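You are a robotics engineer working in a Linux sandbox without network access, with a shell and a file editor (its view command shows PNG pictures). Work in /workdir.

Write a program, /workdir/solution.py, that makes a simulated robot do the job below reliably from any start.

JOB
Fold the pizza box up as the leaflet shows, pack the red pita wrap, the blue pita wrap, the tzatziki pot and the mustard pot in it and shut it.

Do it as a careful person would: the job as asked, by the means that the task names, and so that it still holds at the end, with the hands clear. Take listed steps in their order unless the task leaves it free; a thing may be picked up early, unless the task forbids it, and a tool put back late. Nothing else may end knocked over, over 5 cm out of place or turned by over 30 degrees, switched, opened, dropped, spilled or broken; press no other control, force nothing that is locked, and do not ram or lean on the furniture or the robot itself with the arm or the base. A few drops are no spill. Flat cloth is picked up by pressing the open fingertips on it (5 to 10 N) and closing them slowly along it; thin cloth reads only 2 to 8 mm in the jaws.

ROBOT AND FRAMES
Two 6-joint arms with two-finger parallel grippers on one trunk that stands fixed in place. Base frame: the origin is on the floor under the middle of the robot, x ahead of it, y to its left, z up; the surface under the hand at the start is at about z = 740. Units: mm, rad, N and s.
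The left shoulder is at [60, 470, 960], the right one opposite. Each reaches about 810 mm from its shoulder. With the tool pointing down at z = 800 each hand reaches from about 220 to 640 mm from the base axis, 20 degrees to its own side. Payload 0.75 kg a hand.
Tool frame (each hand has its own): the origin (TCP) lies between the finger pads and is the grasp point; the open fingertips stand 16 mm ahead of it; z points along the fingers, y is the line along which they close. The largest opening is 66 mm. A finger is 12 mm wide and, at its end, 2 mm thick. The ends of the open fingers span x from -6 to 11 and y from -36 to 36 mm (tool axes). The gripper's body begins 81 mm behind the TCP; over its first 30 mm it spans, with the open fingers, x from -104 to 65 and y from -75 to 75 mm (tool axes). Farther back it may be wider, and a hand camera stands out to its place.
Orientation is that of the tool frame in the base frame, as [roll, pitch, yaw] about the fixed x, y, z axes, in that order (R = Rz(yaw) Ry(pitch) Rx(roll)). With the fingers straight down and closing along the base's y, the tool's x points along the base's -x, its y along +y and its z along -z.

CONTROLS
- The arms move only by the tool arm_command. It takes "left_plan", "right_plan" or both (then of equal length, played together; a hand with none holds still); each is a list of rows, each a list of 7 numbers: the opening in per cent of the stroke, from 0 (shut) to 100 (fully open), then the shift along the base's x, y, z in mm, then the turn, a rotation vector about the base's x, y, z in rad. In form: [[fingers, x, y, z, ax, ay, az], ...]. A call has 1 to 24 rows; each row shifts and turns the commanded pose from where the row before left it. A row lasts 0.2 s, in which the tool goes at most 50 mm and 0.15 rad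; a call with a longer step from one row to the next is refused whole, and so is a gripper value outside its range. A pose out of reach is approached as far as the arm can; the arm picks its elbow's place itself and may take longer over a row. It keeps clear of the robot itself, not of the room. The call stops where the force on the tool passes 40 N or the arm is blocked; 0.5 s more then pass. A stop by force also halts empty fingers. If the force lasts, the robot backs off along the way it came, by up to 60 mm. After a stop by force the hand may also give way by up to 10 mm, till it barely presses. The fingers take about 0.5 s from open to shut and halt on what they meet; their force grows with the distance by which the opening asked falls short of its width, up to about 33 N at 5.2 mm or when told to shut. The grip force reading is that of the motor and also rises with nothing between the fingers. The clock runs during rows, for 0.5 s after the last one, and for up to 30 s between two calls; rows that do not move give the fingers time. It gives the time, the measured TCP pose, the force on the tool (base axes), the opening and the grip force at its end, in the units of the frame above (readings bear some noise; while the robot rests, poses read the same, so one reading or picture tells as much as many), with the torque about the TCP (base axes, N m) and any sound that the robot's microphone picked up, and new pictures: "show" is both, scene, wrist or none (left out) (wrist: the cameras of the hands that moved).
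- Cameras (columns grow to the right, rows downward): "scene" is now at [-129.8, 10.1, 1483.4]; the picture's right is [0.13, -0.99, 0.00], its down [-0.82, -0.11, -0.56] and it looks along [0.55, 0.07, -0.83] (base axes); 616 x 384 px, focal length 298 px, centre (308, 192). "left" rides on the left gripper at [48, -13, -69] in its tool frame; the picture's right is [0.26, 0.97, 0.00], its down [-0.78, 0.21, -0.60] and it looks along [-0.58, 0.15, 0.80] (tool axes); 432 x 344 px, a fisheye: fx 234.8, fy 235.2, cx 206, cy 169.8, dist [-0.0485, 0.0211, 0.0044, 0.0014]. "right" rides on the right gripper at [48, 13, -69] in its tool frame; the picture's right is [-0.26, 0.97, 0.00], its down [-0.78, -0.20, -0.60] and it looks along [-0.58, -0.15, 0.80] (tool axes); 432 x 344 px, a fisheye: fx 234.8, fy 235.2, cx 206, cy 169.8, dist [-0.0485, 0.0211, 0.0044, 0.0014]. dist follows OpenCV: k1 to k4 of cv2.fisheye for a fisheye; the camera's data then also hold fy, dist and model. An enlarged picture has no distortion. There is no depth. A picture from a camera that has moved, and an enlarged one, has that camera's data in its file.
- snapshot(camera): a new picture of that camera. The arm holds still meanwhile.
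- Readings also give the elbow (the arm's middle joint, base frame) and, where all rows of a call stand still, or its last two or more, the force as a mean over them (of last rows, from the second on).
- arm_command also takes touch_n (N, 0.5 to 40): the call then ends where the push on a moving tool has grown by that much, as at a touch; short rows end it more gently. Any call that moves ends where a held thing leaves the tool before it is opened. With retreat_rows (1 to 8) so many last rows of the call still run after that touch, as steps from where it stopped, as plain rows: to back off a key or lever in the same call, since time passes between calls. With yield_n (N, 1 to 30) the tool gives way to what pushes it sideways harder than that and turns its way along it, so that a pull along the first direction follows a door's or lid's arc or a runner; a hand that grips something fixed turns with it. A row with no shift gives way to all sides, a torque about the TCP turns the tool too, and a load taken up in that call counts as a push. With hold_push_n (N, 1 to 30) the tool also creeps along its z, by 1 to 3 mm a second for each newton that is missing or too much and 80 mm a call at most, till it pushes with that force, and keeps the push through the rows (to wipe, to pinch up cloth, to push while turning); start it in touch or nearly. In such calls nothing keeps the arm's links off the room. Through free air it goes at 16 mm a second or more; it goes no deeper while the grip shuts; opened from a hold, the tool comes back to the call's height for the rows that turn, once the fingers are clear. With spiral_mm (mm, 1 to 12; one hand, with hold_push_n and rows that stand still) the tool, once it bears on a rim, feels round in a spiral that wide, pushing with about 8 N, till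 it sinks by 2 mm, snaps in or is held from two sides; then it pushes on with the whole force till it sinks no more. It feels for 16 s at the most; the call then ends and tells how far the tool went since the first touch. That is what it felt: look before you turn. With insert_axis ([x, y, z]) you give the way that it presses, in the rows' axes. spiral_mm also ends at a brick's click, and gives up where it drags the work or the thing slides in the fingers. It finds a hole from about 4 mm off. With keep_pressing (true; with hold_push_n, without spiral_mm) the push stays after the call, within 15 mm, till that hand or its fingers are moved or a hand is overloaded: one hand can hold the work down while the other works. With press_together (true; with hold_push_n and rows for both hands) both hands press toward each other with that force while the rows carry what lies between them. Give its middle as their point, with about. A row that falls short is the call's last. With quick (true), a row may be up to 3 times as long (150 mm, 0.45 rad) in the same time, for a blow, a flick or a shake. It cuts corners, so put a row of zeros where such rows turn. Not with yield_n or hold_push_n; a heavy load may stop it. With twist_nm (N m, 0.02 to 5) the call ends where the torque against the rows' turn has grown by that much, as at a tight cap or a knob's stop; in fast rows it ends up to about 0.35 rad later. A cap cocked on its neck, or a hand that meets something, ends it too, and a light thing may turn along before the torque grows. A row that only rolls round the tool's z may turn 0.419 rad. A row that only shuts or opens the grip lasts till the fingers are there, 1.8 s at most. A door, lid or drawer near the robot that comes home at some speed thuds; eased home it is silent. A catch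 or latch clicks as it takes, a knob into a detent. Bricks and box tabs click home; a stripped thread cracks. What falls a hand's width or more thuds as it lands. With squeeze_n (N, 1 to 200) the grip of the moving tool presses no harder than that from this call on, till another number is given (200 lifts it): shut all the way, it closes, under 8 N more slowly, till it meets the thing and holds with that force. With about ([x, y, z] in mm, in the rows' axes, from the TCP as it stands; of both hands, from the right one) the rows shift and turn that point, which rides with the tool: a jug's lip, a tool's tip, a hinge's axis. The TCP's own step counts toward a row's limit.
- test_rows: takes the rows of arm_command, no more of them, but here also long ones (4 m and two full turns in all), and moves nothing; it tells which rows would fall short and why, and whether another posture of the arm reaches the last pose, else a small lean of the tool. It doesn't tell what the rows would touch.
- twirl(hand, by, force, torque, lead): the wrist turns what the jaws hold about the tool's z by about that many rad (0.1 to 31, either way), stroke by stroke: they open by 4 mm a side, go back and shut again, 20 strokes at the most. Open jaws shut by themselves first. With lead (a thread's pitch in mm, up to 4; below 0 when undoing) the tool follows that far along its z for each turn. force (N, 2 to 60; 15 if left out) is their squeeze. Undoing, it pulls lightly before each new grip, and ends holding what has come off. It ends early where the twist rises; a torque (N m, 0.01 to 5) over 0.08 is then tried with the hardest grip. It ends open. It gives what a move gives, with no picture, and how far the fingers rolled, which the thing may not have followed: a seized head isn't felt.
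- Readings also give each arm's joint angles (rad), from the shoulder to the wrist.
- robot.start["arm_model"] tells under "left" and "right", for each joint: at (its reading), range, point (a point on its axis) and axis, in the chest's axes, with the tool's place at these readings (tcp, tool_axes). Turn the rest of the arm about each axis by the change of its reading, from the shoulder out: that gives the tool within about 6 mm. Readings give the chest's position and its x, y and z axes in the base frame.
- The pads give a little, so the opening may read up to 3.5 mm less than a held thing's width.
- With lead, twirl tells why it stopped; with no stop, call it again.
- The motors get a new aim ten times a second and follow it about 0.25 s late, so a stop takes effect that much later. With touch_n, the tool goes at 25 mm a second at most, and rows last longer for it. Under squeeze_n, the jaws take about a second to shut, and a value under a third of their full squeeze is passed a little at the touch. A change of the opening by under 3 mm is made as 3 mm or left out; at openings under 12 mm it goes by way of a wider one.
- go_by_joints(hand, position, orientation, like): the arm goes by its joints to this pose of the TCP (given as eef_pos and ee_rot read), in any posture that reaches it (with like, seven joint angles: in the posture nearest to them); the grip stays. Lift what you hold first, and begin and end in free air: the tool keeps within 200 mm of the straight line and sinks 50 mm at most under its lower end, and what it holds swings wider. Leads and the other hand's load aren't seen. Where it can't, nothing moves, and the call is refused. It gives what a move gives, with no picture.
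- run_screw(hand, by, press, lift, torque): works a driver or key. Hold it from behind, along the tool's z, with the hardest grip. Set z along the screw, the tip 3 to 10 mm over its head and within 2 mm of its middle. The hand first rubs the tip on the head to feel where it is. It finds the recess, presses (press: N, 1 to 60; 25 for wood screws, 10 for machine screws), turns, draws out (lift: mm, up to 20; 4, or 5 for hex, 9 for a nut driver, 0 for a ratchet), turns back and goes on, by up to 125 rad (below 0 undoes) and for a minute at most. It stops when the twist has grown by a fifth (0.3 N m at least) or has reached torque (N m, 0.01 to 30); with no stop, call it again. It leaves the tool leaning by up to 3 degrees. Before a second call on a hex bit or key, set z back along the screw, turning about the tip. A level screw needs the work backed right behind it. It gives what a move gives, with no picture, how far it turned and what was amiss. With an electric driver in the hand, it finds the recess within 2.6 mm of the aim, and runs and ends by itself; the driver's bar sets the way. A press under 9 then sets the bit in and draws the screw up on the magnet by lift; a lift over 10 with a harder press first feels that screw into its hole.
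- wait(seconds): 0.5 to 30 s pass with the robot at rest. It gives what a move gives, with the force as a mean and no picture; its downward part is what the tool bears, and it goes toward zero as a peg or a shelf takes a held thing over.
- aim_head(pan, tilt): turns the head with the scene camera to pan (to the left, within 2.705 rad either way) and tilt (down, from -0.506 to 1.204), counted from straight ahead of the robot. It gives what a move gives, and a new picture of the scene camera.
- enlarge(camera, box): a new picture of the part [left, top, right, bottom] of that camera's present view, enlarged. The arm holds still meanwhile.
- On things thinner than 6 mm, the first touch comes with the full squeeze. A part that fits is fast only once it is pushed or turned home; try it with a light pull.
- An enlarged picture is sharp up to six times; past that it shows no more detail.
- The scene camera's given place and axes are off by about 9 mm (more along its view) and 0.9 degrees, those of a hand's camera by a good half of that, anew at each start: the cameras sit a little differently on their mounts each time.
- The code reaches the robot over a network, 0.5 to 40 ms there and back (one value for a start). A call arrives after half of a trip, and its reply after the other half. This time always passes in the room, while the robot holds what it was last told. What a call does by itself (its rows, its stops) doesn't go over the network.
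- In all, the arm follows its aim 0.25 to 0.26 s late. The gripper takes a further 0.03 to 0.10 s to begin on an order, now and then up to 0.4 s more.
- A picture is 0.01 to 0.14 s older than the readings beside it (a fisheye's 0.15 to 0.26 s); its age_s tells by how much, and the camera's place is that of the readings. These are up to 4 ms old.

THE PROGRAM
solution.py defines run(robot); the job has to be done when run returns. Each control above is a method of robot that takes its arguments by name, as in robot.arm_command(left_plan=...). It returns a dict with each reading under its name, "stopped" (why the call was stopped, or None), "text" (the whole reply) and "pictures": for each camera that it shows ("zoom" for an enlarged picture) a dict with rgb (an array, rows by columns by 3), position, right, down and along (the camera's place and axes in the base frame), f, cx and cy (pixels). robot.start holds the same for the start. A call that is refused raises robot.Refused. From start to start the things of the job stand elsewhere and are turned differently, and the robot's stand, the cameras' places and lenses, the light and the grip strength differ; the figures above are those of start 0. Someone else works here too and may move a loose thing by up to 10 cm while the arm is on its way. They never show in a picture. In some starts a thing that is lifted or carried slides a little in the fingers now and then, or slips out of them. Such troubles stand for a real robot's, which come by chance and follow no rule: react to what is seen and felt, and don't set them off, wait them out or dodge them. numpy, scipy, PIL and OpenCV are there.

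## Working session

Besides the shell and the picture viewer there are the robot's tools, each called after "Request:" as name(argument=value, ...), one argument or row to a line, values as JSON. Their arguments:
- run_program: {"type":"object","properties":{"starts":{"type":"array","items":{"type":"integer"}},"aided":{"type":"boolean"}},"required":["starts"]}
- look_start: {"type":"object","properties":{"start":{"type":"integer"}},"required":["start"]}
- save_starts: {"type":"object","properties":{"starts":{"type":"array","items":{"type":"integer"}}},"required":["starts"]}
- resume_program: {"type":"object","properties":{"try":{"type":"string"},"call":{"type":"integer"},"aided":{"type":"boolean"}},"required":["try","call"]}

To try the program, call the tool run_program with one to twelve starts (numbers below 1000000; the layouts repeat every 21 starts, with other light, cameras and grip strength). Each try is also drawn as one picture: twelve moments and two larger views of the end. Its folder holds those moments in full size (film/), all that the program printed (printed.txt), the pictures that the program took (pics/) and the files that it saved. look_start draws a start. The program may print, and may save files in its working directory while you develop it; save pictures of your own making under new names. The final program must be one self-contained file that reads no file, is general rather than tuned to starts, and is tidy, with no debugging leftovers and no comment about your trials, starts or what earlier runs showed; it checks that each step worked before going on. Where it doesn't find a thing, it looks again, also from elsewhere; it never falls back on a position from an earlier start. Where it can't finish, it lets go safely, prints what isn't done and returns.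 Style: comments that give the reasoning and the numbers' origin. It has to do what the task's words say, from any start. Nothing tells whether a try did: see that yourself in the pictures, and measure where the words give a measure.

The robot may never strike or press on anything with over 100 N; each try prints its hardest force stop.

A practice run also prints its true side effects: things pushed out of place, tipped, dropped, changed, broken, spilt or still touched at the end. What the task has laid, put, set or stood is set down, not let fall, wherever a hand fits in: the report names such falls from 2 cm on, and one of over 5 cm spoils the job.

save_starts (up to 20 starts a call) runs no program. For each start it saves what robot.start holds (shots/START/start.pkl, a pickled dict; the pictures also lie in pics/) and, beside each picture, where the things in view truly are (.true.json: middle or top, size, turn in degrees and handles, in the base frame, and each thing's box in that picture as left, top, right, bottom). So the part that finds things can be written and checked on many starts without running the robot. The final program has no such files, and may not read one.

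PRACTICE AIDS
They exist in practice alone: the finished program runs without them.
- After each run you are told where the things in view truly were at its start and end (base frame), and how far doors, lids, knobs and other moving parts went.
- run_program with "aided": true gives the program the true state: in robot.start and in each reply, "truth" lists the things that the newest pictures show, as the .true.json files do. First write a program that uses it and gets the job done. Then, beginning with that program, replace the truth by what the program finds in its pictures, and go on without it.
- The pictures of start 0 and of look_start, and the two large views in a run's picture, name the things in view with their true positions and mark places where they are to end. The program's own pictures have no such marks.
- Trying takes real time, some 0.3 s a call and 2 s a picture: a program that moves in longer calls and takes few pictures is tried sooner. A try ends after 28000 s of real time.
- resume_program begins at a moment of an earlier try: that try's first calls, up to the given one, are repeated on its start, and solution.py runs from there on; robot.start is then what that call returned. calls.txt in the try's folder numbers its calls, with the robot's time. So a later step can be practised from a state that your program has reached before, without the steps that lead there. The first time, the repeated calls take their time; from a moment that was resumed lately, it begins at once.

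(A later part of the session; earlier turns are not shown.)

```bash
cd /workdir && cat src/c_arms.py src/d_watch.py src/e_bench.py
```

```text
# ------------------------------------------------------------------------------ moving

class Setback(Exception):
    """A step went wrong in a way that another attempt may mend."""


class Stuck(Exception):
    """The job cannot be finished."""


# Where a hand is truly to be, its opening, and the force with which it is to push (a vector
# in the base frame). None keeps what was asked before.
Aim = namedtuple('Aim', 'p R gap push', defaults=(None,) * 4)
NO_PUSH = np.zeros(3)

# The joints as measured by loading them: stiffness in N m/rad, sag under the arm's own weight
# in rad per metre of lever, and the dead band of their friction.
STIFFNESS = vec(190, 230, 200, 75, 200, 20)
SAG = rad(vec(0, 3.1, 0.8, 1.9, 4.5, 0))
DEAD_BAND = rad(vec(0.15, 0.42, 0.35, 0.2, 0.28, 0.1))
SHOULDER_DEAD_BAND = rad(1.475)     # more of it per metre of lever


class Arms:
    """Takes the hands to true poses. The rows of arm_command are relative to a command that the
    soft joints never quite reach, so that command is kept track of here and is set ahead of
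    the aim by the sag, the friction and the give under the force wanted."""

    def __init__(self, robot, state):
        self.robot, self.state, self.reply = robot, state, robot.start
        self.clicks = 0
        if RESUME: self.aim = {}; return  #D
        self.aim, self.command, self.play = {}, {}, {}
        for hand in SIDE:
            self.aim[hand] = Aim(gap=min(self.gap(hand), STROKE))
            self.start_over(hand)
            self.command[hand] = self.command_for(hand, inverse(hand, *self.pose(hand)), NO_PUSH)

    def call(self, control, **arguments):
        try:
            reply = getattr(self.robot, control)(**arguments)
        except self.robot.Refused as refusal:
            raise Setback(f'{control} was refused: {refusal}')
        if 'left_eef_pos' in reply:
            self.reply = reply
        self.clicks += str(reply.get('heard')).count('click')
        record(self, control, arguments, reply)  #D
        return reply

    def wait(self, seconds):
        self.call('wait', seconds=seconds)

    def gap(self, hand):
        return self.reply[hand + '_finger_gap']

    def pose(self, hand):
        """True pose of the TCP."""
        return forward(hand, inverse(hand, *read_pose(self.reply, hand)) + values(self.state, OFFSET[hand]))

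    def lag(self, hand):
        return self.aim[hand].p - self.pose(hand)[0]

    def start_over(self, hand):
        """After a stop, the robot's command is where the hand stands."""
        self.aim[hand] = Aim(*self.pose(hand), self.aim[hand].gap, NO_PUSH)
        self.command[hand], self.play[hand] = read_pose(self.reply, hand), np.zeros(6)

    def trim(self, hand):
        """Put what a hand in free air is off its aim down to the command; the next row mends it."""
        (p, R), aim, (command_p, command_R) = self.pose(hand), self.aim[hand], self.command[hand]
        self.command[hand] = command_p + p - aim.p, R @ aim.R.T @ command_R

    def command_for(self, hand, q, push):
        J, R = forward(hand, q, jacobian=True), forward(hand, q)[1]
        # The weight is taken to act 110 mm behind the TCP.
        lever = -(J[2] - 110 * np.cross(J[3:].T, R[:, 2])[:, 2]) / 1000
        band = DEAD_BAND + SHOULDER_DEAD_BAND * lever[1] * np.eye(6)[1]
        give = J[:3].T @ push / 1000 / STIFFNESS
        return forward(hand, q + give - SAG * lever + band * self.play[hand] - values(self.state, OFFSET[hand]))

    def rows_to(self, hand, goal, count):
        """Rows that take a hand in a straight line from its aim to the goal."""
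        start, rows = self.aim[hand], []
        swing, q = rotvec(goal.R @ start.R.T), inverse(hand, start.p, start.R)
        for k in np.arange(1, count + 1) / count:
            before, q = q, inverse(hand, start.p + k * (goal.p - start.p), rot(k * swing) @ start.R)
            if q is None or before is None or (q < JOINT_MIN).any() or (q > JOINT_MAX).any() or norm(q - before) > 1.5:
                raise Setback(f'the {hand} hand cannot reach {goal.p.round()}')
            push = start.push + k * (goal.push - start.push)
            # A joint sticks on the side it last came from; under load it creeps off it.
            self.play[hand] = np.clip((q - before) / rad(0.04) if push.any()
                                      else self.play[hand] + (q - before) / rad(0.1), -1, 1)
            (p0, R0), (p1, R1) = self.command[hand], self.command_for(hand, q, push)
            self.command[hand] = p1, R1
            rows.append(np.r_[100 * goal.gap / STROKE, p1 - p0, rotvec(R1 @ R0.T)])
        self.aim[hand] = goal
        return rows

    def plan(self, paths, step, swing):
        """Rows for each hand along its path of aims, at most step mm and swing rad a row."""
        rows = {hand: [] for hand in paths}
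        for i in range(max(map(len, paths.values()))):
            goals, count = {}, 1
            for hand, path in paths.items():
                now = self.aim[hand]
                goal = Aim(*(old if new is None else new for old, new in zip(now, path[min(i, len(path) - 1)])))
                goals[hand] = goal._replace(gap=np.clip(goal.gap, 0, STROKE))
                needed = max(norm(goal.p - now.p) / step, norm(rotvec(goal.R @ now.R.T)) / swing,
                             norm(goal.push - now.push) / 6)
                count = max(count, int(np.ceil(needed - 1e-6)))
            for hand in paths:
                rows[hand] += self.rows_to(hand, goals[hand], count)
        # The corrections may have lengthened a row beyond the limit of 50 mm and 0.15 rad.
        parts = np.max([[1 + int(max(norm(row[1:4]) / 49, norm(row[4:]) / 0.148)) for row in rows[hand]]
                        for hand in rows], 0)
        return {hand: [np.r_[row[0], row[1:] / n].tolist() for row, n in zip(rows[hand], parts) for _ in range(n)]
                for hand in rows}

    def move(self, paths, step=25, swing=0.1, **options):
        """Move one hand or both, each through its list of aims."""
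        before = dict(self.aim), dict(self.command), dict(self.play)
        try:
            rows = self.plan(paths, step, swing)
        except Setback:
            self.aim, self.command, self.play = before
            raise
        for first in range(0, max(map(len, rows.values())), 24):
            plans = {hand + '_plan': rows[hand][first:first + 24] for hand in rows}
            reply = self.call('arm_command', **plans, **options)
            trouble = reply['stopped'] or ('out of reach' in reply['text'] and 'a pose was out of reach')
            if trouble:
                for hand in SIDE if 'force on the tool' in trouble else paths:
                    self.start_over(hand)
                raise Setback(trouble)

    def go(self, hand, *aims, **options):
        self.move({hand: list(aims)}, **options)

    def lift(self, hand, by):
        self.go(hand, Aim(push=NO_PUSH), Aim(self.aim[hand].p + UP * by), step=12)

    def cross(self, goals, height, arrive=None):
        """Rise to the height over the table and go straight to above the goals, arriving at the
        same height or at another. The hand turns as its joints allow, not the shortest way."""
        paths = {}
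        for hand, goal in goals.items():
            now = self.aim[hand]
            a, b = (vec(*p[:2], max(p[2], TABLE + z)) for p, z in ((now.p, height), (goal.p, arrive or height)))
            # An arm that is stretched draws in as it rises.
            inward = unit((SHOULDER[hand] - a) * (1, 1, 0))
            a = next((a + inward * d for d in range(0, 101, 10) if slack(hand, a + inward * d, now.R) > -0.03), a)
            qa, qb = inverse(hand, a, now.R), inverse(hand, b, goal.R)
            if qa is None or qb is None:
                raise Setback(f'the {hand} hand cannot pass that high')
            count = 1 + int(max(np.abs(qb - qa).max() / 0.12, norm(b - a) / 35))
            paths[hand] = [Aim(a, push=NO_PUSH)] + [Aim(a + k * (b - a), forward(hand, qa + k * (qb - qa))[1], goal.gap)
                                                    for k in np.arange(1, count + 1) / count]
        self.move(paths, step=42, swing=0.14)

    def descend(self, goals):
        """Come straight down to the goals, mending the error twice on the way."""
        self.move({hand: [Aim(goal.p + UP * dz, goal.R, goal.gap) for dz in (30, 26, 20, 15)]
                   for hand, goal in goals.items()}, step=42, swing=0.14)
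        for hand in goals:
            self.trim(hand)
        self.move({hand: [goal._replace(push=NO_PUSH)] for hand, goal in goals.items()}, step=4)
        note(self, 'landed', *[(h, self.lag(h)) for h in goals if norm(self.lag(h)) > 2.5], quiet=True)  #D
        for hand in goals:
            self.trim(hand)

    def park(self, *hands, height=130):
        """Put hands where they hide nothing on the table from the scene camera."""
        self.cross({hand: Aim(vec(330, 470 * SIDE[hand], 950), tool((0, 1))) for hand in hands}, height)


# ------------------------------------------------------------------------------ watching

class Watch:
    """Keeps the state up to date with the cameras."""

    def __init__(self, arms):
        self.arms, self.state = arms, arms.state
        self.loose = {}     # for each crease that may have moved, by about how much
        self.scene = self.white = None
        self.hand_white = {}

    def aim_head(self, pan, tilt):
        self.scene = Picture('scene', self.arms.call('aim_head', pan=pan, tilt=tilt)['pictures']['scene'])
        self.white = table_white(self.scene, self.state)

    def enlarged(self, points, margin):
        """A picture of the part of the scene that holds the points, with a margin in mm."""
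        around = vec(points)[:, None] + margin * vec([1, 1, 0], [1, -1, 0], [-1, 1, 0], [-1, -1, 0])
        uv = self.scene.project(around.reshape(-1, 3), self.scene.pose(self.state))
        size = self.scene.size
        half = size / 2 * np.clip((np.ptp(uv, axis=0) / size).max(), 1 / 6, 1)     # sharp up to six times
        middle = np.clip((uv.min(0) + uv.max(0)) / 2, half, size - half)
        reply = self.arms.call('enlarge', camera='scene', box=[int(v) for v in (*(middle - half), *(middle + half))])
        return Picture('scene', reply['pictures']['zoom']).balance(self.white)

    def from_hand(self, hand):
        picture = Picture(hand, self.arms.call('snapshot', camera=hand)['pictures'][hand], self.arms.reply)
        return picture.balance(self.hand_white[hand]) if hand in self.hand_white else picture

    def table(self):
        return self.enlarged([(x, y, TABLE) for x in (200, 760) for y in (-560, 660)], 0)

    def box_picture(self):
        return self.enlarged(np.vstack([face[1] for face in faces(self.state, UP).values()]), 35)

    def follow(self, picture, creases=()):
        """Fit the box to a picture, after reading off the creases named, each from its candidate
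        angles. Keeps the result, and says so, only if most of the outline fits."""
        spread = {'x': 8, 'y': 8, 'yaw': 2, **self.loose}
        state, (share,) = fit([picture], self.state, spread, (16, 10, 6, 4, 3, 3))
        if creases:
            for name in 2 * list(creases):
                state[name] = crease_angle(picture, state, name, creases[name])
            state, (share,) = fit([picture], state, spread, (10, 6, 4, 3, 3))
        if share > 0.55:
            self.state.update(state)
        report(self, share, creases)  #D
        return share > 0.55

    def look(self, creases=(), yaws=range(-40, 41, 4)):
        """Bring the box's place up to date. If it is not where it was, search the whole table."""
        if not self.follow(self.box_picture(), creases):
            self.state.update(search_box(self.table(), self.state, [self.state['yaw'] + yaw for yaw in yaws]))
            if not self.follow(self.box_picture(), creases):
                raise Setback('the box is not to be seen as expected')

    def survey_poses(self, hand, count=14):
        """Poses over the hand's part of the table, leaning and rolled every way so that each
        joint's offset shows, from which its camera sees much of the blank's outline."""
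        start = self.arms.robot.start
        camera = Picture(hand, start['pictures'][hand], start)
        outline = np.vstack([points for name, (_, points, _) in faces(self.state, UP).items()
                             if name.endswith(('side', 'ear', 'wing', 'flap', 'inner wall'))])
        draw, poses = np.random.default_rng(0).uniform, []
        for roll in np.linspace(-110, 110, count):
            best = (0,)
            for _ in range(60):
                p = vec(draw(290, 540), draw(-20, 330) if hand == 'left' else draw(-300, 60), TABLE + draw(90, 190))
                out = unit((p - SHOULDER[hand]) * (1, 1, 0))
                across = np.cross(UP, out)
                R = axes(out * draw(-0.1, 0.8) + across * draw(-0.5, 0.5) - UP, across) @ turn(UP, roll)
                if min(slack(hand, p + UP * dz, R) for dz in (0, 40)) > 0.1 and min(surroundings(p, R)) > 0:
                    camera.joints = inverse(hand, p, R)
                    uv = camera.project(outline, camera.pose({}))
                    # The fingers hide most of the picture's lower half.
                    best = max(best, (draw(0.6, 1) * (camera.shows(uv, 15) & (uv[:, 1] < 200)).sum(), p, R),
                               key=lambda entry: entry[0])
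            if best[0]:
                poses.append(Aim(*best[1:], STROKE))
        return poses

    def survey(self):
        """Calibrate cameras and arms on the flat blank. It has to lie still meanwhile."""
        self.state.update(search_box(self.table(), self.state, range(-180, 180, 4)))
        arms, scene, views = self.arms, [self.box_picture()], []
        self.state.update(fit(scene, self.state, {'x': 10, 'y': 10, 'yaw': 3}, (25, 16, 10))[0])
        for hand in SIDE:
            pictures = []
            for pose in self.survey_poses(hand):
                arms.cross({hand: pose}, 130)
                arms.go(hand, pose, Aim(), Aim())
                pictures.append(self.from_hand(hand))
            arms.park(hand)
            self.hand_white[hand] = hand_white(pictures, self.state)
            views += [picture.balance(self.hand_white[hand]) for picture in pictures]
        scene.append(self.box_picture())
        state, shares = calibrate(scene, views, self.state)
        note(arms, 'survey', vec(shares).round(1), *[deg(values(state, OFFSET[h])) for h in SIDE])  #D
        if min(shares[:2]) < 0.6 or np.percentile(shares[2:], 25) < 0.5:
            raise Setback('the pictures of the blank do not agree')
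        self.state.update(state)
        for hand in SIDE:
            arms.aim[hand] = Aim(*arms.pose(hand), *arms.aim[hand][2:])


# ------------------------------------------------------------------------------ touching the box

def finger_points(finger, gap):
    """Points along the edges of one finger (1 or -1, its side along the tool's y) or of the shut
    pair (0), in tool axes. A finger is a wedge that widens from its tip."""
    back = np.arange(0, 60, 1.5)
    thick = 2 + 0.39 * back
    ys = (finger * gap / 2 + 0 * thick, finger * (gap / 2 + thick)) if finger else (-thick, thick)
    return np.vstack([np.c_[2 + a * (5 + 0.3 * back), y, 16 - back] for a in (-1, 0, 1) for y in ys])


def against(name, angles, spot, R, finger=0, gap=0, sink=0):
    """Where in the box frame the TCP is when a finger touches a panel's outer face, its tip over
    a spot of the flat blank, and the way that it then pushes. With sink, the spot is on the
    free edge and the finger bears on that edge, its tip so much lower."""
    panel_R, panel_t = placed(name, angles)
    points, normal = finger_points(finger, gap) @ R.T, panel_R[:, 2]
    target = panel_R @ vec(*spot, 0) + panel_t
    p = target - R @ (TIP + EY * finger * gap / 2)
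    if sink:
        p = p + R[:, 2] * min(sink, (p + points)[:, 2].min() - 3) / -R[2, 2]
        level, offsets = unit(normal * (1, 1, 0)), points + p - target
        p = p - level * (offsets[np.abs(offsets[:, 2]) < 2] @ level).max()
    flat, corners = (points + p - panel_t) @ panel_R, PANELS[name].corners
    over = ((flat[:, :2] > corners.min(0) - 0.1) & (flat[:, :2] < corners.max(0) + 0.1)).all(1)
    depth = flat[over, 2].max() if over.any() else 0
    return p - normal * (max(depth, 0) if sink else depth), normal


def on_card(R):
    """Height of the shut fingertips' middle when their lowest corner stands on flat card."""
    return CARD + 5 * abs(R[2, 0]) + 2 * abs(R[2, 1])


# Where the box's floor is to lie, and from which Y to which that matters.
Place = namedtuple('Place', 'x y ends')


class Bench:
    """What all steps share: poses in the box's frame, holding and dragging it, trying again."""

    def __init__(self, robot):
        self.state = {'x': 400.0, 'y': 100.0, 'yaw': 0.0}   # about the table's middle, till it is seen
        self.arms = Arms(robot, self.state)
        self.watch = Watch(self.arms)
        self.held_at = None     # where the right hand pins the box to the table

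    def aim(self, p, R, gap=0, push=NO_PUSH, point=TIP):
        """The aim that puts a point of the tool at p. All is given in the box frame."""
        box_R, origin = box_frame(self.state)
        return Aim(origin + box_R @ (vec(p) - R @ point), box_R @ R, gap, box_R @ push)

    def on(self, name, angles, spot, R, force=0, finger=0, gap=0, sink=0, off=0):
        """The aim that has a finger push on a panel (see against), or stay off it by some mm."""
        p, normal = against(name, angles, spot, R, finger, gap, sink)
        return self.aim(p - normal * off, R, gap, normal * force, point=np.zeros(3))

    def where(self, hand, point=TIP):
        """Where a point of the tool is in the box frame."""
        (p, R), (box_R, origin) = self.arms.pose(hand), box_frame(self.state)
        return (p + R @ point - origin) @ box_R

    def tallest(self):
        return max(face[1][:, 2].max() for face in faces(self.state, UP).values()) - TABLE

    def reach(self, height=130, **goals):
        """Bring hands down to goals on the box, each given as a function. A loose box may be moved
        while they are on their way, so it is looked at again before they come down."""
        first = {hand: goal() for hand, goal in goals.items()}
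        self.arms.cross(first, height)
        if self.held_at is None:
            self.watch.look()
            if any(norm(goal().p - first[hand].p) > 15 for hand, goal in goals.items()):
                raise Setback('the box was moved')
        self.arms.descend({hand: goal() for hand, goal in goals.items()})

    def hold(self, spot, flipped=False):
        """Pin the box down with the right fingertips, leaning out of the left hand's way."""
        if self.held_at == spot:
            return
        self.let_go()
        R = leaning((0.3, 0.95), 32) @ turn(UP, 180) if flipped else leaning((0.3, 0.95), 35)
        self.reach(right=lambda: self.aim((*spot, 12), R))
        # 24 N is as hard as it can press without the joints' friction tripping the 40 N stop.
        self.arms.go('right', *(self.aim((*spot, on_card(R)), R, 0, -UP * force) for force in (0, 24, 24)), step=6)
        self.held_at = spot
        self.watch.look()

    def let_go(self):
        if self.held_at not in (None, 'left'):
            self.held_at = None
            self.arms.lift('right', 30)

    def errand(self, spot, place):
        """How far, and which way, a spot of the box has to go for the box to lie square at a place."""
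        R, origin = box_frame(self.state)
        return vec(place.x, place.y, TABLE) + spot - origin - R @ spot

    def off_place(self, place):
        return max(norm(self.errand(EY * y, place)) for y in place.ends)

    def drag(self, place):
        """Slide the box to a place, a fingertip on its floor and one on its lid. The pads grip the
        card little better than the card grips the table and so slip, which the camera makes up for."""
        arms, spots = self.arms, {'left': [(0, 30), (0, -20)], 'right': [(30, -250), (0, -320), (70, -220)]}

        def at(spot, R, dz):
            return self.aim((*spot, on_card(R) + dz), box_frame(self.state)[0].T @ R)

        def ease(hand, spot, R):
            low, way = at(spot, R, 0).p, self.errand(vec(*spot, 0), place)
            free = min(min(slack(hand, p, R), surroundings(p, R)[0] / 100)
                       for p in (low, low + 120 * UP, low + 1.25 * way, low + way + 120 * UP))
            # A finger that leans into its way digs in.
            return min(free, 0.12) - 0.15 * max(R[:, 2] @ unit(way), 0) + 0.1 * -R[2, 2]

        tools = {hand: [leaning((ahead, -0.8 * SIDE[hand]), tilt) for tilt in (0, 10, 20, 30) for ahead in (0.6, 0)]
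                 for hand in SIDE}
        touch = {hand: max(product(spots[hand], tools[hand]), key=lambda entry: ease(hand, *entry)) for hand in SIDE}
        self.reach(left=lambda: at(*touch['left'], 10), right=lambda: at(*touch['right'], 10))
        arms.move({hand: [at(*touch[hand], -1), Aim(push=-11 * UP), Aim()] for hand in SIDE}, step=4)
        for hand in SIDE:
            arms.aim[hand] = arms.aim[hand]._replace(p=arms.pose(hand)[0])
        note(arms, 'drag', *[(self.where(h), touch[h][1][:, 2]) for h in SIDE])  #D
        for _ in range(9):
            ways = {hand: self.errand(self.where(hand) * (1, 1, 0), place) for hand in SIDE}
            longest = max(map(norm, ways.values()))
            share = 45 / max(longest, 45)
            if longest < 5 or any(slack(hand, arms.aim[hand].p + share * way, arms.aim[hand].R) < -0.05
                                  or norm(self.where(hand)[:2] - touch[hand][0]) > 40 for hand, way in ways.items()):
                break
            # Short legs keep the tips near their arcs while the box turns. Each also pushes
            # along its way with what the table's friction takes.
            arms.move({hand: [Aim(push=6 * way / longest - 11 * UP), Aim(arms.aim[hand].p + share * way), Aim()]
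                       for hand, way in ways.items()}, step=7)
            note(arms, ' leg', *[(ways[h][:2], arms.lag(h), vec(arms.reply[h + '_wrist_force'])) for h in SIDE])  #D
            self.state.update(zip(('x', 'y', 'yaw'), (1 - 0.8 * share) * values(self.state, ('x', 'y', 'yaw'))
                                  + 0.8 * share * vec(place.x, place.y, 0)))
            self.watch.look()
        arms.move({hand: [Aim(arms.pose(hand)[0] + UP * dz, push=NO_PUSH) for dz in (2, 30)] for hand in SIDE}, step=12)
        arms.park(*SIDE)
        self.watch.look()

    def withdraw(self, *hands):
        """Let go, draw the fingers back along themselves and park."""
        if ('left' if self.held_at == 'left' else 'right') in hands:
            self.held_at = None
        for hand in hands:
            aim = self.arms.aim[hand]
            if aim.p[2] < TABLE + 120 or aim.push.any():
                opening = [Aim(gap=self.arms.gap(hand) + 12)] * 3 * bool(self.arms.gap(hand) > aim.gap + 2)
                self.arms.go(hand, Aim(push=NO_PUSH), *opening, Aim(aim.p - aim.R[:, 2] * 70), step=10, squeeze_n=200)
        self.arms.park(*hands, height=130 if self.state.get('tipped') else max(130, self.tallest() + 45))

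    def recover(self):
        self.withdraw(*SIDE)

    def insist(self, what, step, *arguments, tries=4):
        """Do a step, which checks its own result, again till it has worked."""
        for attempt in range(tries):
            try:
                if attempt:
                    self.recover()
                note(self.arms, '==', what); mark(self, what)  #D
                return step(*arguments)
            except Setback as setback:
                print(f'{what}: {setback}')
                note(self.arms, 'SETBACK', what, str(setback)[:200])  #D
        raise Stuck(what)
```

```bash
cd /workdir && cat src/b_wares.py src/f_carry.py src/h_run.py src/z_debug.py
```

```text
# ------------------------------------------------------------------------------ wraps and pots

def hoops(sizes):
    """Points round a thing: for each (height, half width, half height), an ellipse about z."""
    a = np.linspace(0, 2 * np.pi, 24, endpoint=False)
    return np.vstack([np.c_[u * np.cos(a), v * np.sin(a), h + 0 * a] for h, u, v in sizes])


# The coloured part of each kind of thing, about the middle of its underside. A wrap is
# 136 x 44 x 34 and lies along x, where 28 mm of bread stick out of its paper; a pot tapers
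# from its lid, 55 across and 32 high.
WRAP = hoops([(-68, 8, 6), (-58, 18, 14), (25, 22, 17), (39, 22, 17)])[:, [2, 0, 1]] + UP * 17
WRAP = WRAP[(WRAP[:, 0] < 39) | (WRAP[:, 2] > 12)]      # the bread hides the rest of the paper's rim
POT = hoops([(0, 20, 20), (28, 27.5, 27.5), (32, 27.5, 27.5)])
BREAD = vec(54, 0, 25)

# Each thing's shape, and a test of its colour on how much red outweighs green and green blue.
Thing = namedtuple('Thing', 'shape colour')
THINGS = {
    'red pita wrap': Thing(WRAP, lambda rg, gb: (rg > 0.19) & (gb < 0.1)),
    'blue pita wrap': Thing(WRAP, lambda rg, gb: (rg + gb < -0.085) & (gb < -0.03)),
    'tzatziki pot': Thing(POT, lambda rg, gb: (rg < -0.08) & (gb > 0.03)),
    'mustard pot': Thing(POT, lambda rg, gb: (gb > 0.19) & (rg < 0.45 * gb))}


def put_at(points, place):
    """Points of a thing that stands on the table at place = (x, y, yaw), in the base frame."""
    return points @ turn(UP, place[2]).T + (place[0], place[1], TABLE)


def hues(picture):
    r, g, b = np.moveaxis(picture.rgb, 2, 0) + 0.02
    return (r - g) / (r + g), (g - b) / (g + b)


def spot_thing(picture, state, name):
    """Rough (x, y) of the largest patch of a thing's colour on the table, or None."""
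    coloured = THINGS[name].colour(*hues(picture)) & (picture.rgb.max(2) > 0.12)
    patch = (table_map(picture, coloured.astype(np.float32), state, 24) > 0.5) & (table_map(picture, np.ones(coloured.shape), state, 24) > 0)
    x, y = (MAP_CORNER + MAP_STEP * np.dstack(np.indices(patch.shape))).transpose(2, 0, 1)
    patch &= ON_TABLE(x, y)
    # The closing joins the squares of a wrap's paper.
    count, labels = cv2.connectedComponents(cv2.morphologyEx(patch.astype(np.uint8), cv2.MORPH_CLOSE, np.ones((5, 5))))
    areas = np.bincount(labels[patch], minlength=count + 1) * MAP_STEP ** 2
    if areas.max() < 400:
        return None
    largest = labels == areas.argmax()
    return vec(x[largest].mean(), y[largest].mean())


def ON_TABLE(x, y):
    return (x > 170) & (x < 790) & (y > -620) & (y < 690)


def fit_thing(picture, state, name, near):
    """Place of a thing that stands about at near: where its shape reaches as far in every
    direction of the picture as its colour does. Also gives the share of directions that fit."""
    shape, pose = THINGS[name].shape, picture.pose(state)
    middle = vec(*near[:2], TABLE + 20)
    scale = norm(picture.project(middle + pose[1][:, 0], pose) - picture.project(middle, pose))    # pixels a mm
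    rg, gb = hues(picture)
    coloured = (THINGS[name].colour(rg, gb) & (picture.rgb.max(2) > 0.1)).astype(np.uint8)
    coloured = cv2.morphologyEx(coloured, cv2.MORPH_OPEN, np.ones((3, 3)))
    _, labels = cv2.connectedComponents(cv2.dilate(coloured, np.ones((int(3 * scale) + 1,) * 2)))
    around = filled([picture.project(hoops([(0, 45, 45)]) + middle, pose)], picture.size)
    votes = np.bincount(labels[(around & coloured) > 0], minlength=1)
    if votes.max() < 200 * scale ** 2:
        return None, 0
    compass = hoops([(0, 1, 1)])[:, :2].T
    seen = (np.argwhere((labels == votes.argmax()) & (coloured > 0))[:, ::-1] @ compass).max(0)

    def errors(place):
        return ((picture.project(put_at(shape, place), pose) @ compass).max(0) - seen) / scale

    def cost(result):
        # Of the two ways round that a wrap may lie, the right one has brown bread at its end.
        bread = sample(rg + gb, picture.project(put_at(BREAD[None], result.x), pose))[0]
        return result.cost - 150 * np.clip(bread, 0, 0.3)

    tries = [least_squares(errors, (*near[:2], yaw), loss='soft_l1', f_scale=2, diff_step=1e-3, max_nfev=30)
             for yaw in (range(15, 360, 45) if shape is WRAP else [15])]
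    best = min(tries, key=cost)
    return best.x, (np.abs(best.fun) < 4).mean()


def to_cells(points):
    """Column and row in the table's map."""
    return ((points[:, :2] - MAP_CORNER) / MAP_STEP)[:, ::-1]


def distances(mask):
    """For each cell of a map, how many mm it lies inside the mask."""
    return cv2.distanceTransform(np.pad(mask.astype(np.uint8), 1), cv2.DIST_L2, 5)[1:-1, 1:-1] * MAP_STEP


def least(table, name, place):
    """The least value of a map under a thing."""
    return sample(table, to_cells(put_at(whole(name), place))).min()


def table_top(picture, state):
    """Map of the table: the hull of what is neither coloured nor dark."""
    bare = (np.abs(sum(hues(picture))) < 0.06) & (picture.rgb.mean(2) > 0.3)
    bare = cv2.morphologyEx(table_map(picture, bare.astype(np.uint8), state), cv2.MORPH_OPEN, np.ones((15, 15)))
    return filled([cv2.convexHull(cv2.findNonZero(bare))[:, 0]], MAP_SIZE)


# ------------------------------------------------------------------------------ carrying

# The gripper's body, its camera bracket and the wrist as boxes in tool axes: low and high corners.
HAND_BOXES = vec([(-30, -75, -100), (-112, -25, -138), (-32, -32, -230)], [(30, 75, -60), (65, 25, -66), (32, 32, -100)])


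def hand_clearance(aim, points):
    """About how near the hand, with its two wedge-shaped fingers, comes to any of the points."""
    local = (points - aim.p) @ aim.R
    body = np.maximum(HAND_BOXES[0] - local[:, None], local[:, None] - HAND_BOXES[1]).max(2).min(1)
    x, y, back = np.abs(local[:, 0] - 2), np.abs(local[:, 1]) - aim.gap / 2, 16 - local[:, 2]
    fingers = np.max([x - 5 - 0.3 * back, -y, y - 2 - 0.39 * back, -back, back - 76], 0)
    return max(np.minimum(body, fingers).min(initial=50), 0)


def whole(name):
    """Points all over a thing, its bread included."""
    return np.vstack([WRAP * (k, 1, 1) for k in (1, 0.5, -0.5, -1)])[::3] if THINGS[name].shape is WRAP else POT[::2]


# Where each thing goes in the box, as (X, Y, yaw): on the side that its hand reaches best, with
# 25 mm to the walls for the fingers and, later, for the wings and the flap.
SPOTS = {'red pita wrap': (53, 0, 90), 'blue pita wrap': (-53, -2, 90),
         'tzatziki pot': (0, 40, 0), 'mustard pot': (0, -48, 0)}


# A way to carry a thing: the hand, its lean, and the heading of its jaws at either end.
Grip = namedtuple('Grip', 'score hand lean taking putting')


def opening(roll):
    """Rolled jaws open less, so that the lower finger need not go below the table."""
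    return 56 if roll else STROKE


def grip_at(place, heading, lean, gap, rise=0):
    """The aim for a thing at a place. The hand leans by (tilt, roll): about the line along which
    the jaws close, and about the thing's length. The lower fingertip stays off the table."""
    R = turn(UP, heading) @ turn(EY, lean[1]) @ tool((1, 0), (0, 1), lean[0])
    back = max(4, (16 * -R[2, 2] + 30 * abs(R[2, 1]) - 15.5) / -R[2, 2])
    return Aim(vec(*place[:2], TABLE + 17 + rise) - back * R[:, 2], R, gap)


class Carrier(Bench):
    """Finds the wraps and pots and carries them."""

    def __init__(self, robot):
        super().__init__(robot)
        self.places = {}        # (x, y, yaw) of each thing
        self.carried = None     # hand, and the aim at which what it holds can be put back

    def find(self, name, overview):
        """Find a thing in a picture of the whole table, then look at it closely."""
        near = spot_thing(overview, self.state, name)
        if near is None:
            raise Setback(f'the {name} is not to be seen')
        place, share = fit_thing(self.watch.enlarged([(*near, TABLE + 20)], 110), self.state, name, near)
        note(self.arms, ' find', name, place, float(share), truth_of(name, place))  #D
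        self.places[name] = place if place is not None else vec(*near, 0)

    def obstacles(self, but):
        points = [face[1][face[1][:, 2] > TABLE + 5] for face in faces(self.state, UP).values()]
        return np.vstack(points + [put_at(whole(name), place) for name, place in self.places.items() if name != but])

    def plan_grip(self, name, target, arrive):
        """How best to take a thing and set it down at the target: the hand as upright as the arm
        allows, with room all round. None if there is no way."""
        wrap, obstacles = THINGS[name].shape is WRAP, self.obstacles(name)

        def best(hand, lean, place, gap, height, least_room):
            options = []
            for heading in place[2] + (vec(90, 270) if wrap else np.arange(0, 360, 15)):
                aim = grip_at(place, heading, lean, gap)
                free = min(slack(hand, vec(*aim.p[:2], z), aim.R) for z in (aim.p[2], TABLE + height))
                platform, leaflet = surroundings(aim.p, aim.R)
                room = hand_clearance(aim, obstacles) if free > 0.05 and platform > 0 else -1
                if room >= least_room:
                    ease = 400 * min(free, 0.1) + 10 * min(free, 0.5) + 8 * min(room, 6) + min(room, 25)
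                    options.append((ease + min(leaflet, 0), heading))
            return max(options, default=None)

        plans = []
        for hand, tilt, roll in product(SIDE, range(-45, 46, 5), range(-20, 21, 5) if wrap else [0]):
            take = best(hand, (tilt, roll), self.places[name], opening(roll), 100, 0)
            put = take and best(hand, (tilt, roll), target, 48 if wrap else 58, arrive, 1.5)
            if put:
                plans.append(Grip(take[0] + put[0] - abs(tilt) - 8 * abs(roll), hand, (tilt, roll), take[1], put[1]))
        return max(plans, default=None)

    def take(self, name, target, arrive):
        """Pick a thing up in a grip that suits the target, and give that grip."""
        arms, wrap = self.arms, THINGS[name].shape is WRAP
        for _ in range(3):
            planned_for, grip = self.places[name], self.plan_grip(name, target, arrive)
            if grip is None:
                raise Setback(f'no hand can carry the {name} there')
            # From just above it, the hand's own camera tells best where it is now.
            hand, gap = grip.hand, opening(grip.lean[1])
            hover = grip_at(planned_for, grip.taking, grip.lean, gap, 60)
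            arms.cross({hand: hover}, 100, 100 if self.tallest() < 70 else 190)
            arms.go(hand, hover, Aim(), Aim())
            place, share = fit_thing(self.watch.from_hand(hand), self.state, name, planned_for)
            note(arms, ' wrist', name, hand, grip.lean, float(grip.score), place if place is None else place - planned_for, float(share), truth_of(name, place))  #D
            if place is None or share < 0.3:
                raise Setback(f'the {name} is not under the hand')
            self.places[name] = place
            twist = (place[2] - planned_for[2] + 90) % 180 - 90 if wrap else 0
            if norm(place[:2] - planned_for[:2]) < 18 and abs(twist) < 12:
                break
        else:
            raise Setback(f'the {name} does not stay where it was seen')
        down = grip_at(place, grip.taking + twist, grip.lean, gap)
        arms.descend({hand: down._replace(p=down.p + UP * 24)})
        arms.go(hand, down, step=6)
        self.carried = hand, down
        # Bread keeps a dent from 7 N on, and the pots are thin-walled.
        arms.go(hand, *[Aim(gap=0)] * 9, squeeze_n=4 if wrap else 6)
        arms.lift(hand, 25)
        self.check_grip(name, hand)
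        return grip

    def check_grip(self, name, hand):
        """A wrap reads 39 mm in the jaws and a pot 49."""
        note(self.arms, ' grip', self.arms.gap(hand), self.arms.lag(hand))  #D
        if not 30 < self.arms.gap(hand) < 58:
            self.carried = None
            raise Setback(f'the {name} is not in the hand')

    def carry(self, name, target, floor):
        """Carry a thing to target(), a place on the table (floor 0) or on the box's floor."""
        arms, planned_for, arrive = self.arms, target(), 110 if floor else 85
        grip = self.take(name, planned_for, arrive)
        hand, above = grip.hand, grip_at(planned_for, grip.putting, grip.lean, 0)
        # From the right, the way into the box leads over the half-raised lid and its flap.
        height = self.tallest() + 55 if floor and self.places[name][1] < self.state['y'] - 150 else arrive
        arms.cross({hand: above}, height, arrive)
        self.check_grip(name, hand)
        if floor:
            self.watch.look()
        place = target()
        down = grip_at(place, grip.putting + place[2] - planned_for[2], grip.lean, 0, floor)
        arms.go(hand, down._replace(p=vec(*down.p[:2], arms.aim[hand].p[2])))
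        arms.descend({hand: down._replace(p=down.p + UP * 40)})
        self.check_grip(name, hand)
        self.carried = hand, down
        self.set_down()
        self.places[name] = place
        arms.park(hand, height=arrive)

    def set_down(self):
        """Put what a hand holds down where it was last safe to, and open the jaws just clear of it."""
        (hand, down), arms = self.carried, self.arms
        if norm(down.p - arms.aim[hand].p) > 30:
            arms.cross({hand: down._replace(gap=0)}, arms.aim[hand].p[2] - TABLE)
        arms.go(hand, down._replace(gap=0), step=8)
        arms.go(hand, *[Aim(gap=arms.gap(hand) + 9)] * 3, Aim(down.p + UP * 60), step=10, squeeze_n=200)
        self.carried = None

    def recover(self):
        if self.carried and self.arms.gap(self.carried[0]) > 25:
            self.set_down()
        self.carried = None
        super().recover()

    def work_space(self, places):
        """Map of what the box sweeps on its way to the places, and of what the hands need there."""
        now, outlines = values(self.state, ('x', 'y', 'yaw')), []
        for share in np.linspace(0, 1, 8):
            pose = (1 - share) * now + share * vec(*places[0][:2], 0)
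            outlines += [put_at(RIMS[name][0], pose) for name in PANELS]
        for place in places:
            # The fingers pry from outside each edge, and the hand lies low before the front wall.
            for half_width, back, front in ((170, -415, 230), (55, 0, 340)):
                corners = vec((-half_width, back, 0), (half_width, back, 0), (half_width, front, 0), (-half_width, front, 0))
                outlines.append(put_at(corners, (*place[:2], 0)))
        return filled([to_cells(points) for points in outlines], MAP_SIZE)

    def set_aside(self, name, overview, free):
        """Move a thing to the nearest bare table in easy reach. free tells, as a map, how far it is
        to what has to stay clear."""
        others = filled([cv2.convexHull(to_cells(put_at(whole(other), place)).astype(np.float32))[:, 0]
                         for other, place in self.places.items() if other != name], MAP_SIZE)
        room = np.min([free - 25, distances(table_top(overview, self.state)) - 25, distances(1 - others) - 35], 0)
        x, y, _ = self.places[name]
        targets = product(range(290, 590, 20), range(-500, 601, 15), (0, 45, 90, 135) if THINGS[name].shape is WRAP else [0])
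        targets = [t for t in sorted(targets, key=lambda t: np.hypot(t[0] - x, t[1] - y)) if least(room, name, t) > 0]
        target = next((vec(t) for t in targets[:60:4] if self.plan_grip(name, t, 85)), None)
        if target is None:
            raise Setback(f'there is no room for the {name}')
        note(self.arms, 'aside', name, self.places[name], target)  #D
        self.carry(name, lambda: target, 0)

    def clear_way(self, places):
        """Move the things that lie where the box is to be worked on."""
        overview = self.watch.table()
        for name in THINGS:
            self.find(name, overview)
        free = distances(1 - self.work_space(places))
        for name in THINGS:
            if least(free, name, self.places[name]) < 12:
                self.set_aside(name, overview, free)

    def spot_in_box(self, name):
        R, origin = box_frame(self.state)
        x, y, yaw = SPOTS[name]
        return vec(*(origin + R @ (x, y, 0))[:2], yaw + self.state['yaw'])

    def in_box(self, name):
        R, origin = box_frame(self.state)
        return np.abs((vec(*self.places[name][:2], TABLE) - origin) @ R).max() < 80

    def pack(self, name):
        self.watch.look()
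        overview = self.watch.table()
        self.find(name, overview)
        if not self.in_box(name):
            if not self.plan_grip(name, self.spot_in_box(name), 110):
                # It lies so awkwardly that it takes a second grip.
                self.set_aside(name, overview, distances(1 - self.work_space([values(self.state, ('x', 'y'))])))
            self.carry(name, lambda: self.spot_in_box(name), CARD)
            self.watch.look()
            self.find(name, self.watch.table())
        if not self.in_box(name):
            raise Setback(f'the {name} is not in the box')


def steps(job):
    """The job in order: what each step does, the step and its arguments."""
    sides, wings = ('near', 'far'), ('far wing', 'near wing')
    return [('look the blank over', job.look_around),
            ('make room', job.move_to, TRAY_PLACE),
            *((f'lift the {side} side', job.pry_side, side) for side in sides),
            *((f'fold the {side} side', job.fold_side, side) for side in sides),
            *((f'fold the {side} {end} ear', job.fold_ear, side, end) for end in ('front', 'back') for side in sides),
            ('raise the front wall', job.raise_front),
            ('roll the front wall over', job.roll_front),
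            ('latch the tabs', job.latch),
            ('fold the back wall', job.tip_up),
            *((f'lift the {name}', job.raise_edge, name) for name in ('lid flap', *wings)),
            *((f'fold the {name}', job.fold_rim, name) for name in (*wings, 'lid flap')),
            ('lower the tray', job.lower_tray),
            *((f'pack the {name}', job.pack, name) for name in THINGS),
            ('shut the lid', job.shut)]


def run(robot):
    job = Folder(robot)
    job = resumed(job)  #D
    todo = steps(job)
    todo = rest(todo)  #D
    try:
        while todo:
            job.insist(*todo[0])
            todo.pop(0)
    except Stuck:
        job.let_go_safely()
        print('Not done:', ', '.join(step[0] for step in todo))
    finally:  #D
        dump()  #D


import pickle as _pickle
np.set_printoptions(precision=1, suppress=True, linewidth=200)
_LOG, _TRUTH = [], {}
def _short(n): return ''.join(w[0] for w in n.split()[:-1]).upper() + n.split()[-1]
def _out(*a):
    with open('out.txt', 'a') as f: f.write(' '.join(f'{x:.1f}' if isinstance(x, float) else str(x) for x in a) + '\n')
def record(arms, control, arguments, reply):
    slim = {k: v for k, v in reply.items() if k != 'text'}
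    _LOG.append(dict(name=control, kw=arguments, r=slim, t=arms.reply['time_s'], aim={h: tuple(a) for h, a in arms.aim.items()}, state=dict(arms.state)))
    for x in reply.get('truth') or []:
        n = x['name'].replace('pizza box ', '').replace('left', 'far').replace('right', 'near').replace('lid wing', 'wing')
        _TRUTH[n] = dict(x, i=len(_LOG))
    if reply.get('heard'): note(arms, 'HEARD', reply['heard'])
    if reply.get('stopped'): note(arms, 'STOP', reply['stopped'][:150])
def note(arms, *a, quiet=False):
    if not (quiet and len(a) == 1): _out(f"#{len(_LOG)} {arms.reply['time_s']:.0f}s", *a)
def report(watch, share, creases):
    s = watch.state; b = _TRUTH.get('pizza box'); fresh = {n: x for n, x in _TRUTH.items() if x['i'] == len(_LOG)}
    e = vec(s['x'] - b['centre'][0], s['y'] - b['centre'][1], s['yaw'] - b['yaw'] % 360 + 180) if 'pizza box' in fresh and b['tilt'] < 5 else ''
    t = lambda n: f"/{fresh[n]['now']:.0f}" if n in fresh else ''
    note(watch.arms, ' look' + '!' * bool(creases), vec(s['x'], s['y'], s['yaw']), f'q={share:.2f}', e,
         *[f"{_short(n)}={s.get(n, 0):.0f}{t(n)}" for n in CREASES + ['tipped'] if n in creases or (n in fresh and abs(fresh[n]['now'] - s.get(n, 0) - s.get('tipped', 0) * (n == 'back wall')) > 9)])
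def dump(): _pickle.dump(_LOG, open('log.pkl', 'wb'))
def truth_of(name, place):
    t = _TRUTH.get(name)
    if not t or place is None: return ''
    return f"err {place[:2] - t['centre'][:2]} {(place[2] - t['yaw']) % 180 - 90 if 'wrap' in name else 0:.0f} z={t['centre'][2]} tilt={t['tilt']}"
def angles(arms, tag=''):
    note(arms, ' ', tag, *[f"{_short(n)}={x['now']:.0f}" for n, x in _TRUTH.items() if x['i'] == len(_LOG) and abs(x.get('now', 0)) > 4])
def peek(job, name):
    if not job.arms.robot.start.get('truth'): return ''
    job.watch.box_picture()
    return ' '.join(f"{_short(n)}={x['now']:.0f}" for n, x in _TRUTH.items() if x['i'] == len(_LOG) and 'now' in x and (n == name or (not name and abs(x['now']) > 4)))
def wrist_check(job, hand):
    s, (q,) = fit([job.watch.from_hand(hand)], job.state, {'x': 4, 'y': 4, 'yaw': 0.5}, (25, 16, 10, 6, 4))
    return f"wrist={values(s, ('x', 'y', 'yaw')) - values(job.state, ('x', 'y', 'yaw'))} q={q:.1f}"
RESUME, UNTIL, FROM, _MARKS, _AT = None, None, None, {}, {}
def mark(job, what):
    robot, job.arms.robot = job.arms.robot, None
    reply, job.arms.reply = job.arms.reply, {k: v for k, v in job.arms.reply.items() if k != 'pictures'}
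    scene = job.watch.scene; job.watch.scene = None
    if scene: _MARKS['scene'] = scene.data
    if what in [s[0] for s in steps(job)]: _AT['step'] = what
    _MARKS[len(_LOG)] = _pickle.dumps(_plain((_AT['step'], what, {k: v for k, v in vars(job).items() if k not in ('arms', 'watch')}, vars(job.arms), {k: v for k, v in vars(job.watch).items() if k != 'arms'})))
    job.arms.robot, job.arms.reply, job.watch.scene = robot, reply, scene
    if what not in [s[0] for s in steps(job)]: note(job.arms, 'MARK', what)
    _pickle.dump(_MARKS, open('marks.pkl', 'wb'))
def _plain(x):
    if isinstance(x, Aim): return ('AIM', *x)
    if isinstance(x, dict): return {k: _plain(v) for k, v in x.items()}
    if isinstance(x, tuple): return tuple(_plain(v) for v in x)
    return x
def _typed(x):
    if isinstance(x, tuple) and len(x) == 5 and isinstance(x[0], str) and x[0] == 'AIM': return Aim(*x[1:])
    if isinstance(x, dict): return {k: _typed(v) for k, v in x.items()}
    if isinstance(x, tuple): return tuple(_typed(v) for v in x)
    return x
def resumed(job):
    if RESUME:
        folder, n = RESUME; M = _pickle.load(open(f'/workdir/runs/{folder}/marks.pkl', 'rb')); robot = job.arms.robot
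        _AT['step'], _AT['what'], a, b, c = _typed(_pickle.loads(M[n]))
        vars(job).update(a); vars(job.arms).update(b); vars(job.watch).update(c)
        job.arms.robot = robot; job.arms.state = job.watch.state = job.state; job.watch.scene = Picture('scene', M['scene'])
        _LOG.extend([None] * n)
        if FROM: _AT['step'] = _AT['what'] = FROM
    return job
def rest(todo):
    names = [s[0] for s in todo]
    todo = todo[names.index(_AT['step']) if RESUME else 0:names.index(UNTIL) + 1 if UNTIL else None]
    if RESUME and _AT['what'] != _AT['step']: todo[0] = (todo[0][0], getattr(todo[0][1].__self__, _AT['what']))
    return todo
```

```bash
cd /workdir && cat dev/o.sh dev/seq.py dev/see.py dev/lib.py dev/mk.sh; ls runs | tail -20; ls runs/068_start6; nproc
```

```text
#!/bin/bash
# o.sh run start [grep pattern] [from] [to]
f=/workdir/runs/$(printf %03d $1)_start$2/out.txt
awk -v a=${4:-0} -v b=${5:-99999} '{n=substr($1,2)+0; if(n>=a && n<=b) print}' $f | grep -E -e "${3:-.}" | sed -E 's/ [0-9]+s / /; s/ +/ /g; s/\[ /[/g; s/ \]/]/g; s/\.( |\])/\1/g; s/ pita wrap| pot//g; s/array//g' | cut -c1-210
"""seq.py run start from to hand names... : compact per call"""
exec(open('/workdir/dev/lib.py').read())
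np.set_printoptions(precision=0,suppress=True,linewidth=200)
r,s,a,b=map(int,sys.argv[1:5]); h=sys.argv[5]; N=sys.argv[6:]
L=load(r,s); st=L[a-1]['state']; BR,O=box_frame(st); out=[]
for i in range(a,min(b,len(L))+1):
    e=L[i-1]; R=e['r']
    if e['name'] not in('arm_command','wait'): continue
    p,M=forward(h,inverse(h,*read_pose(R,h))+values(st,OFFSET[h])); A=e['aim'][h]
    T={short(tname(x['name'])):x for x in R.get('truth') or []}
    f=lambda v:','.join(f'{x:.0f}' for x in v)
    out.append(f"#{i}{'w' if e['name']=='wait' else ''} tip {f((p+M@TIP-O)@BR)} lag {f((A[0]-p)@BR)} g{R[h+'_finger_gap']:.0f} F {f(vec(R[h+'_wrist_force'])@BR)} "+' '.join(f"{n}={T[n]['now']:.0f}" if 'now' in T[n] else f"{n}={f(T[n]['centre'])}/{T[n]['yaw']:.0f}t{T[n]['tilt']:.0f}" for n in N if n in T)+f" {R.get('heard') or ''}{(R.get('stopped') or '')[:50]}")
print('\n'.join(out))
"""see.py run start call... : zoom pictures of these calls with the outline of the state that followed"""
exec(open('/workdir/dev/lib.py').read())
r,s=map(int,sys.argv[1:3]); L=pickle.load(open(f'/workdir/runs/{r:03d}_start{s}/log.pkl','rb')); ims=[]
for a in sys.argv[3:]:
    n=int(a.rstrip('r')); e=L[n-1]; k,d=next(iter(e['r']['pictures'].items())); st=L[min(n,len(L)-1)]['state']
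    P=Picture('scene' if k in('zoom','scene') else k,d,next(x['r'] for x in L[n-1::-1] if x and 'left_eef_pos' in x['r']))
    ims.append(d['rgb'] if a.endswith('r') else overlay(P,st))
montage(ims,2 if len(ims)>1 else 1)
import pickle,json,glob,sys,time,os
for _f in ('a_geometry','b_vision','b_wares'): exec(open(f'/workdir/src/{_f}.py').read())
np.set_printoptions(precision=2,suppress=True,linewidth=200)
def overlay(pic,st,col=(0,0,255)):
    im=pic.data['rgb'].copy(); pose=pic.pose(st)
    for n,(f,p,R) in faces(st,pose[0]).items():
        cv2.polylines(im,[np.round(np.clip(pic.project(p,pose),-2000,3000)*16).astype(np.int32)],True,col,1,cv2.LINE_AA,4)
    return im
def montage(ims,cols,f='/workdir/v/a.png'):
    from PIL import Image
    ims=[np.dstack([i]*3) if i.ndim==2 else i for i in ims]; ims=[i if i.dtype==np.uint8 else (np.clip(i,0,1)*255).astype('u1') for i in ims]
    w=max(i.shape[1] for i in ims); h=max(i.shape[0] for i in ims); M=np.zeros((h*((len(ims)+cols-1)//cols),w*cols,3),'u1')
    for i,im in enumerate(ims): M[h*(i//cols):h*(i//cols)+im.shape[0],w*(i%cols):w*(i%cols)+im.shape[1]]=im
    Image.fromarray(M).save(f)
LAY=pickle.load(open('/workdir/dev/lay.pkl','rb'))
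def tname(n):
    return n.replace('pizza box ','').replace('left','far').replace('right','near').replace('lid wing','wing')
def short(n): return ''.join(w[0] for w in n.split()[:-1]).upper()+n.split()[-1]
def load(r,s):
    L=pickle.load(open(f'/workdir/runs/{r:03d}_start{s}/log.pkl','rb')); return L
def pic_at(r,s,n,L=None):
    L=L or load(r,s); M=pickle.load(open(f'/workdir/runs/{r:03d}_start{s}/marks.pkl','rb'))
    k=max(k for k in M if k!='scene'); w=pickle.loads(M[k])[4]
    e=L[n-1]; c,d=next(iter(e['r']['pictures'].items())); rep=next(x['r'] for x in L[n-1::-1] if x and 'left_eef_pos' in x['r']) if c not in('zoom','scene') else None
    P=Picture('scene' if c in('zoom','scene') else c,d,rep).balance(w['white'] if rep is None else w['hand_white'][c])
    T={tname(x['name']):x for x in e['r'].get('truth') or []}
    return P,dict(e['state']),T
#!/bin/bash
# development build: the source parts, the debug hooks and optional lines of python
cd /workdir/src; cat [a-h]_*.py z_debug.py > ../solution.py; for l in "$@"; do echo "$l" >> ../solution.py; done; python3 -m py_compile ../solution.py
061_start4
062_start0
062_start18
063_start0
064_start0
065_start0
066_start0
067_start0
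068_start1
068_start10
068_start11
068_start15
068_start16
068_start18
068_start19
068_start2
068_start20
068_start5
068_start6
068_start7
calls.txt
film
film.png
log.pkl
marks.pkl
out.txt
pics
printed.txt
solution.py
2
```

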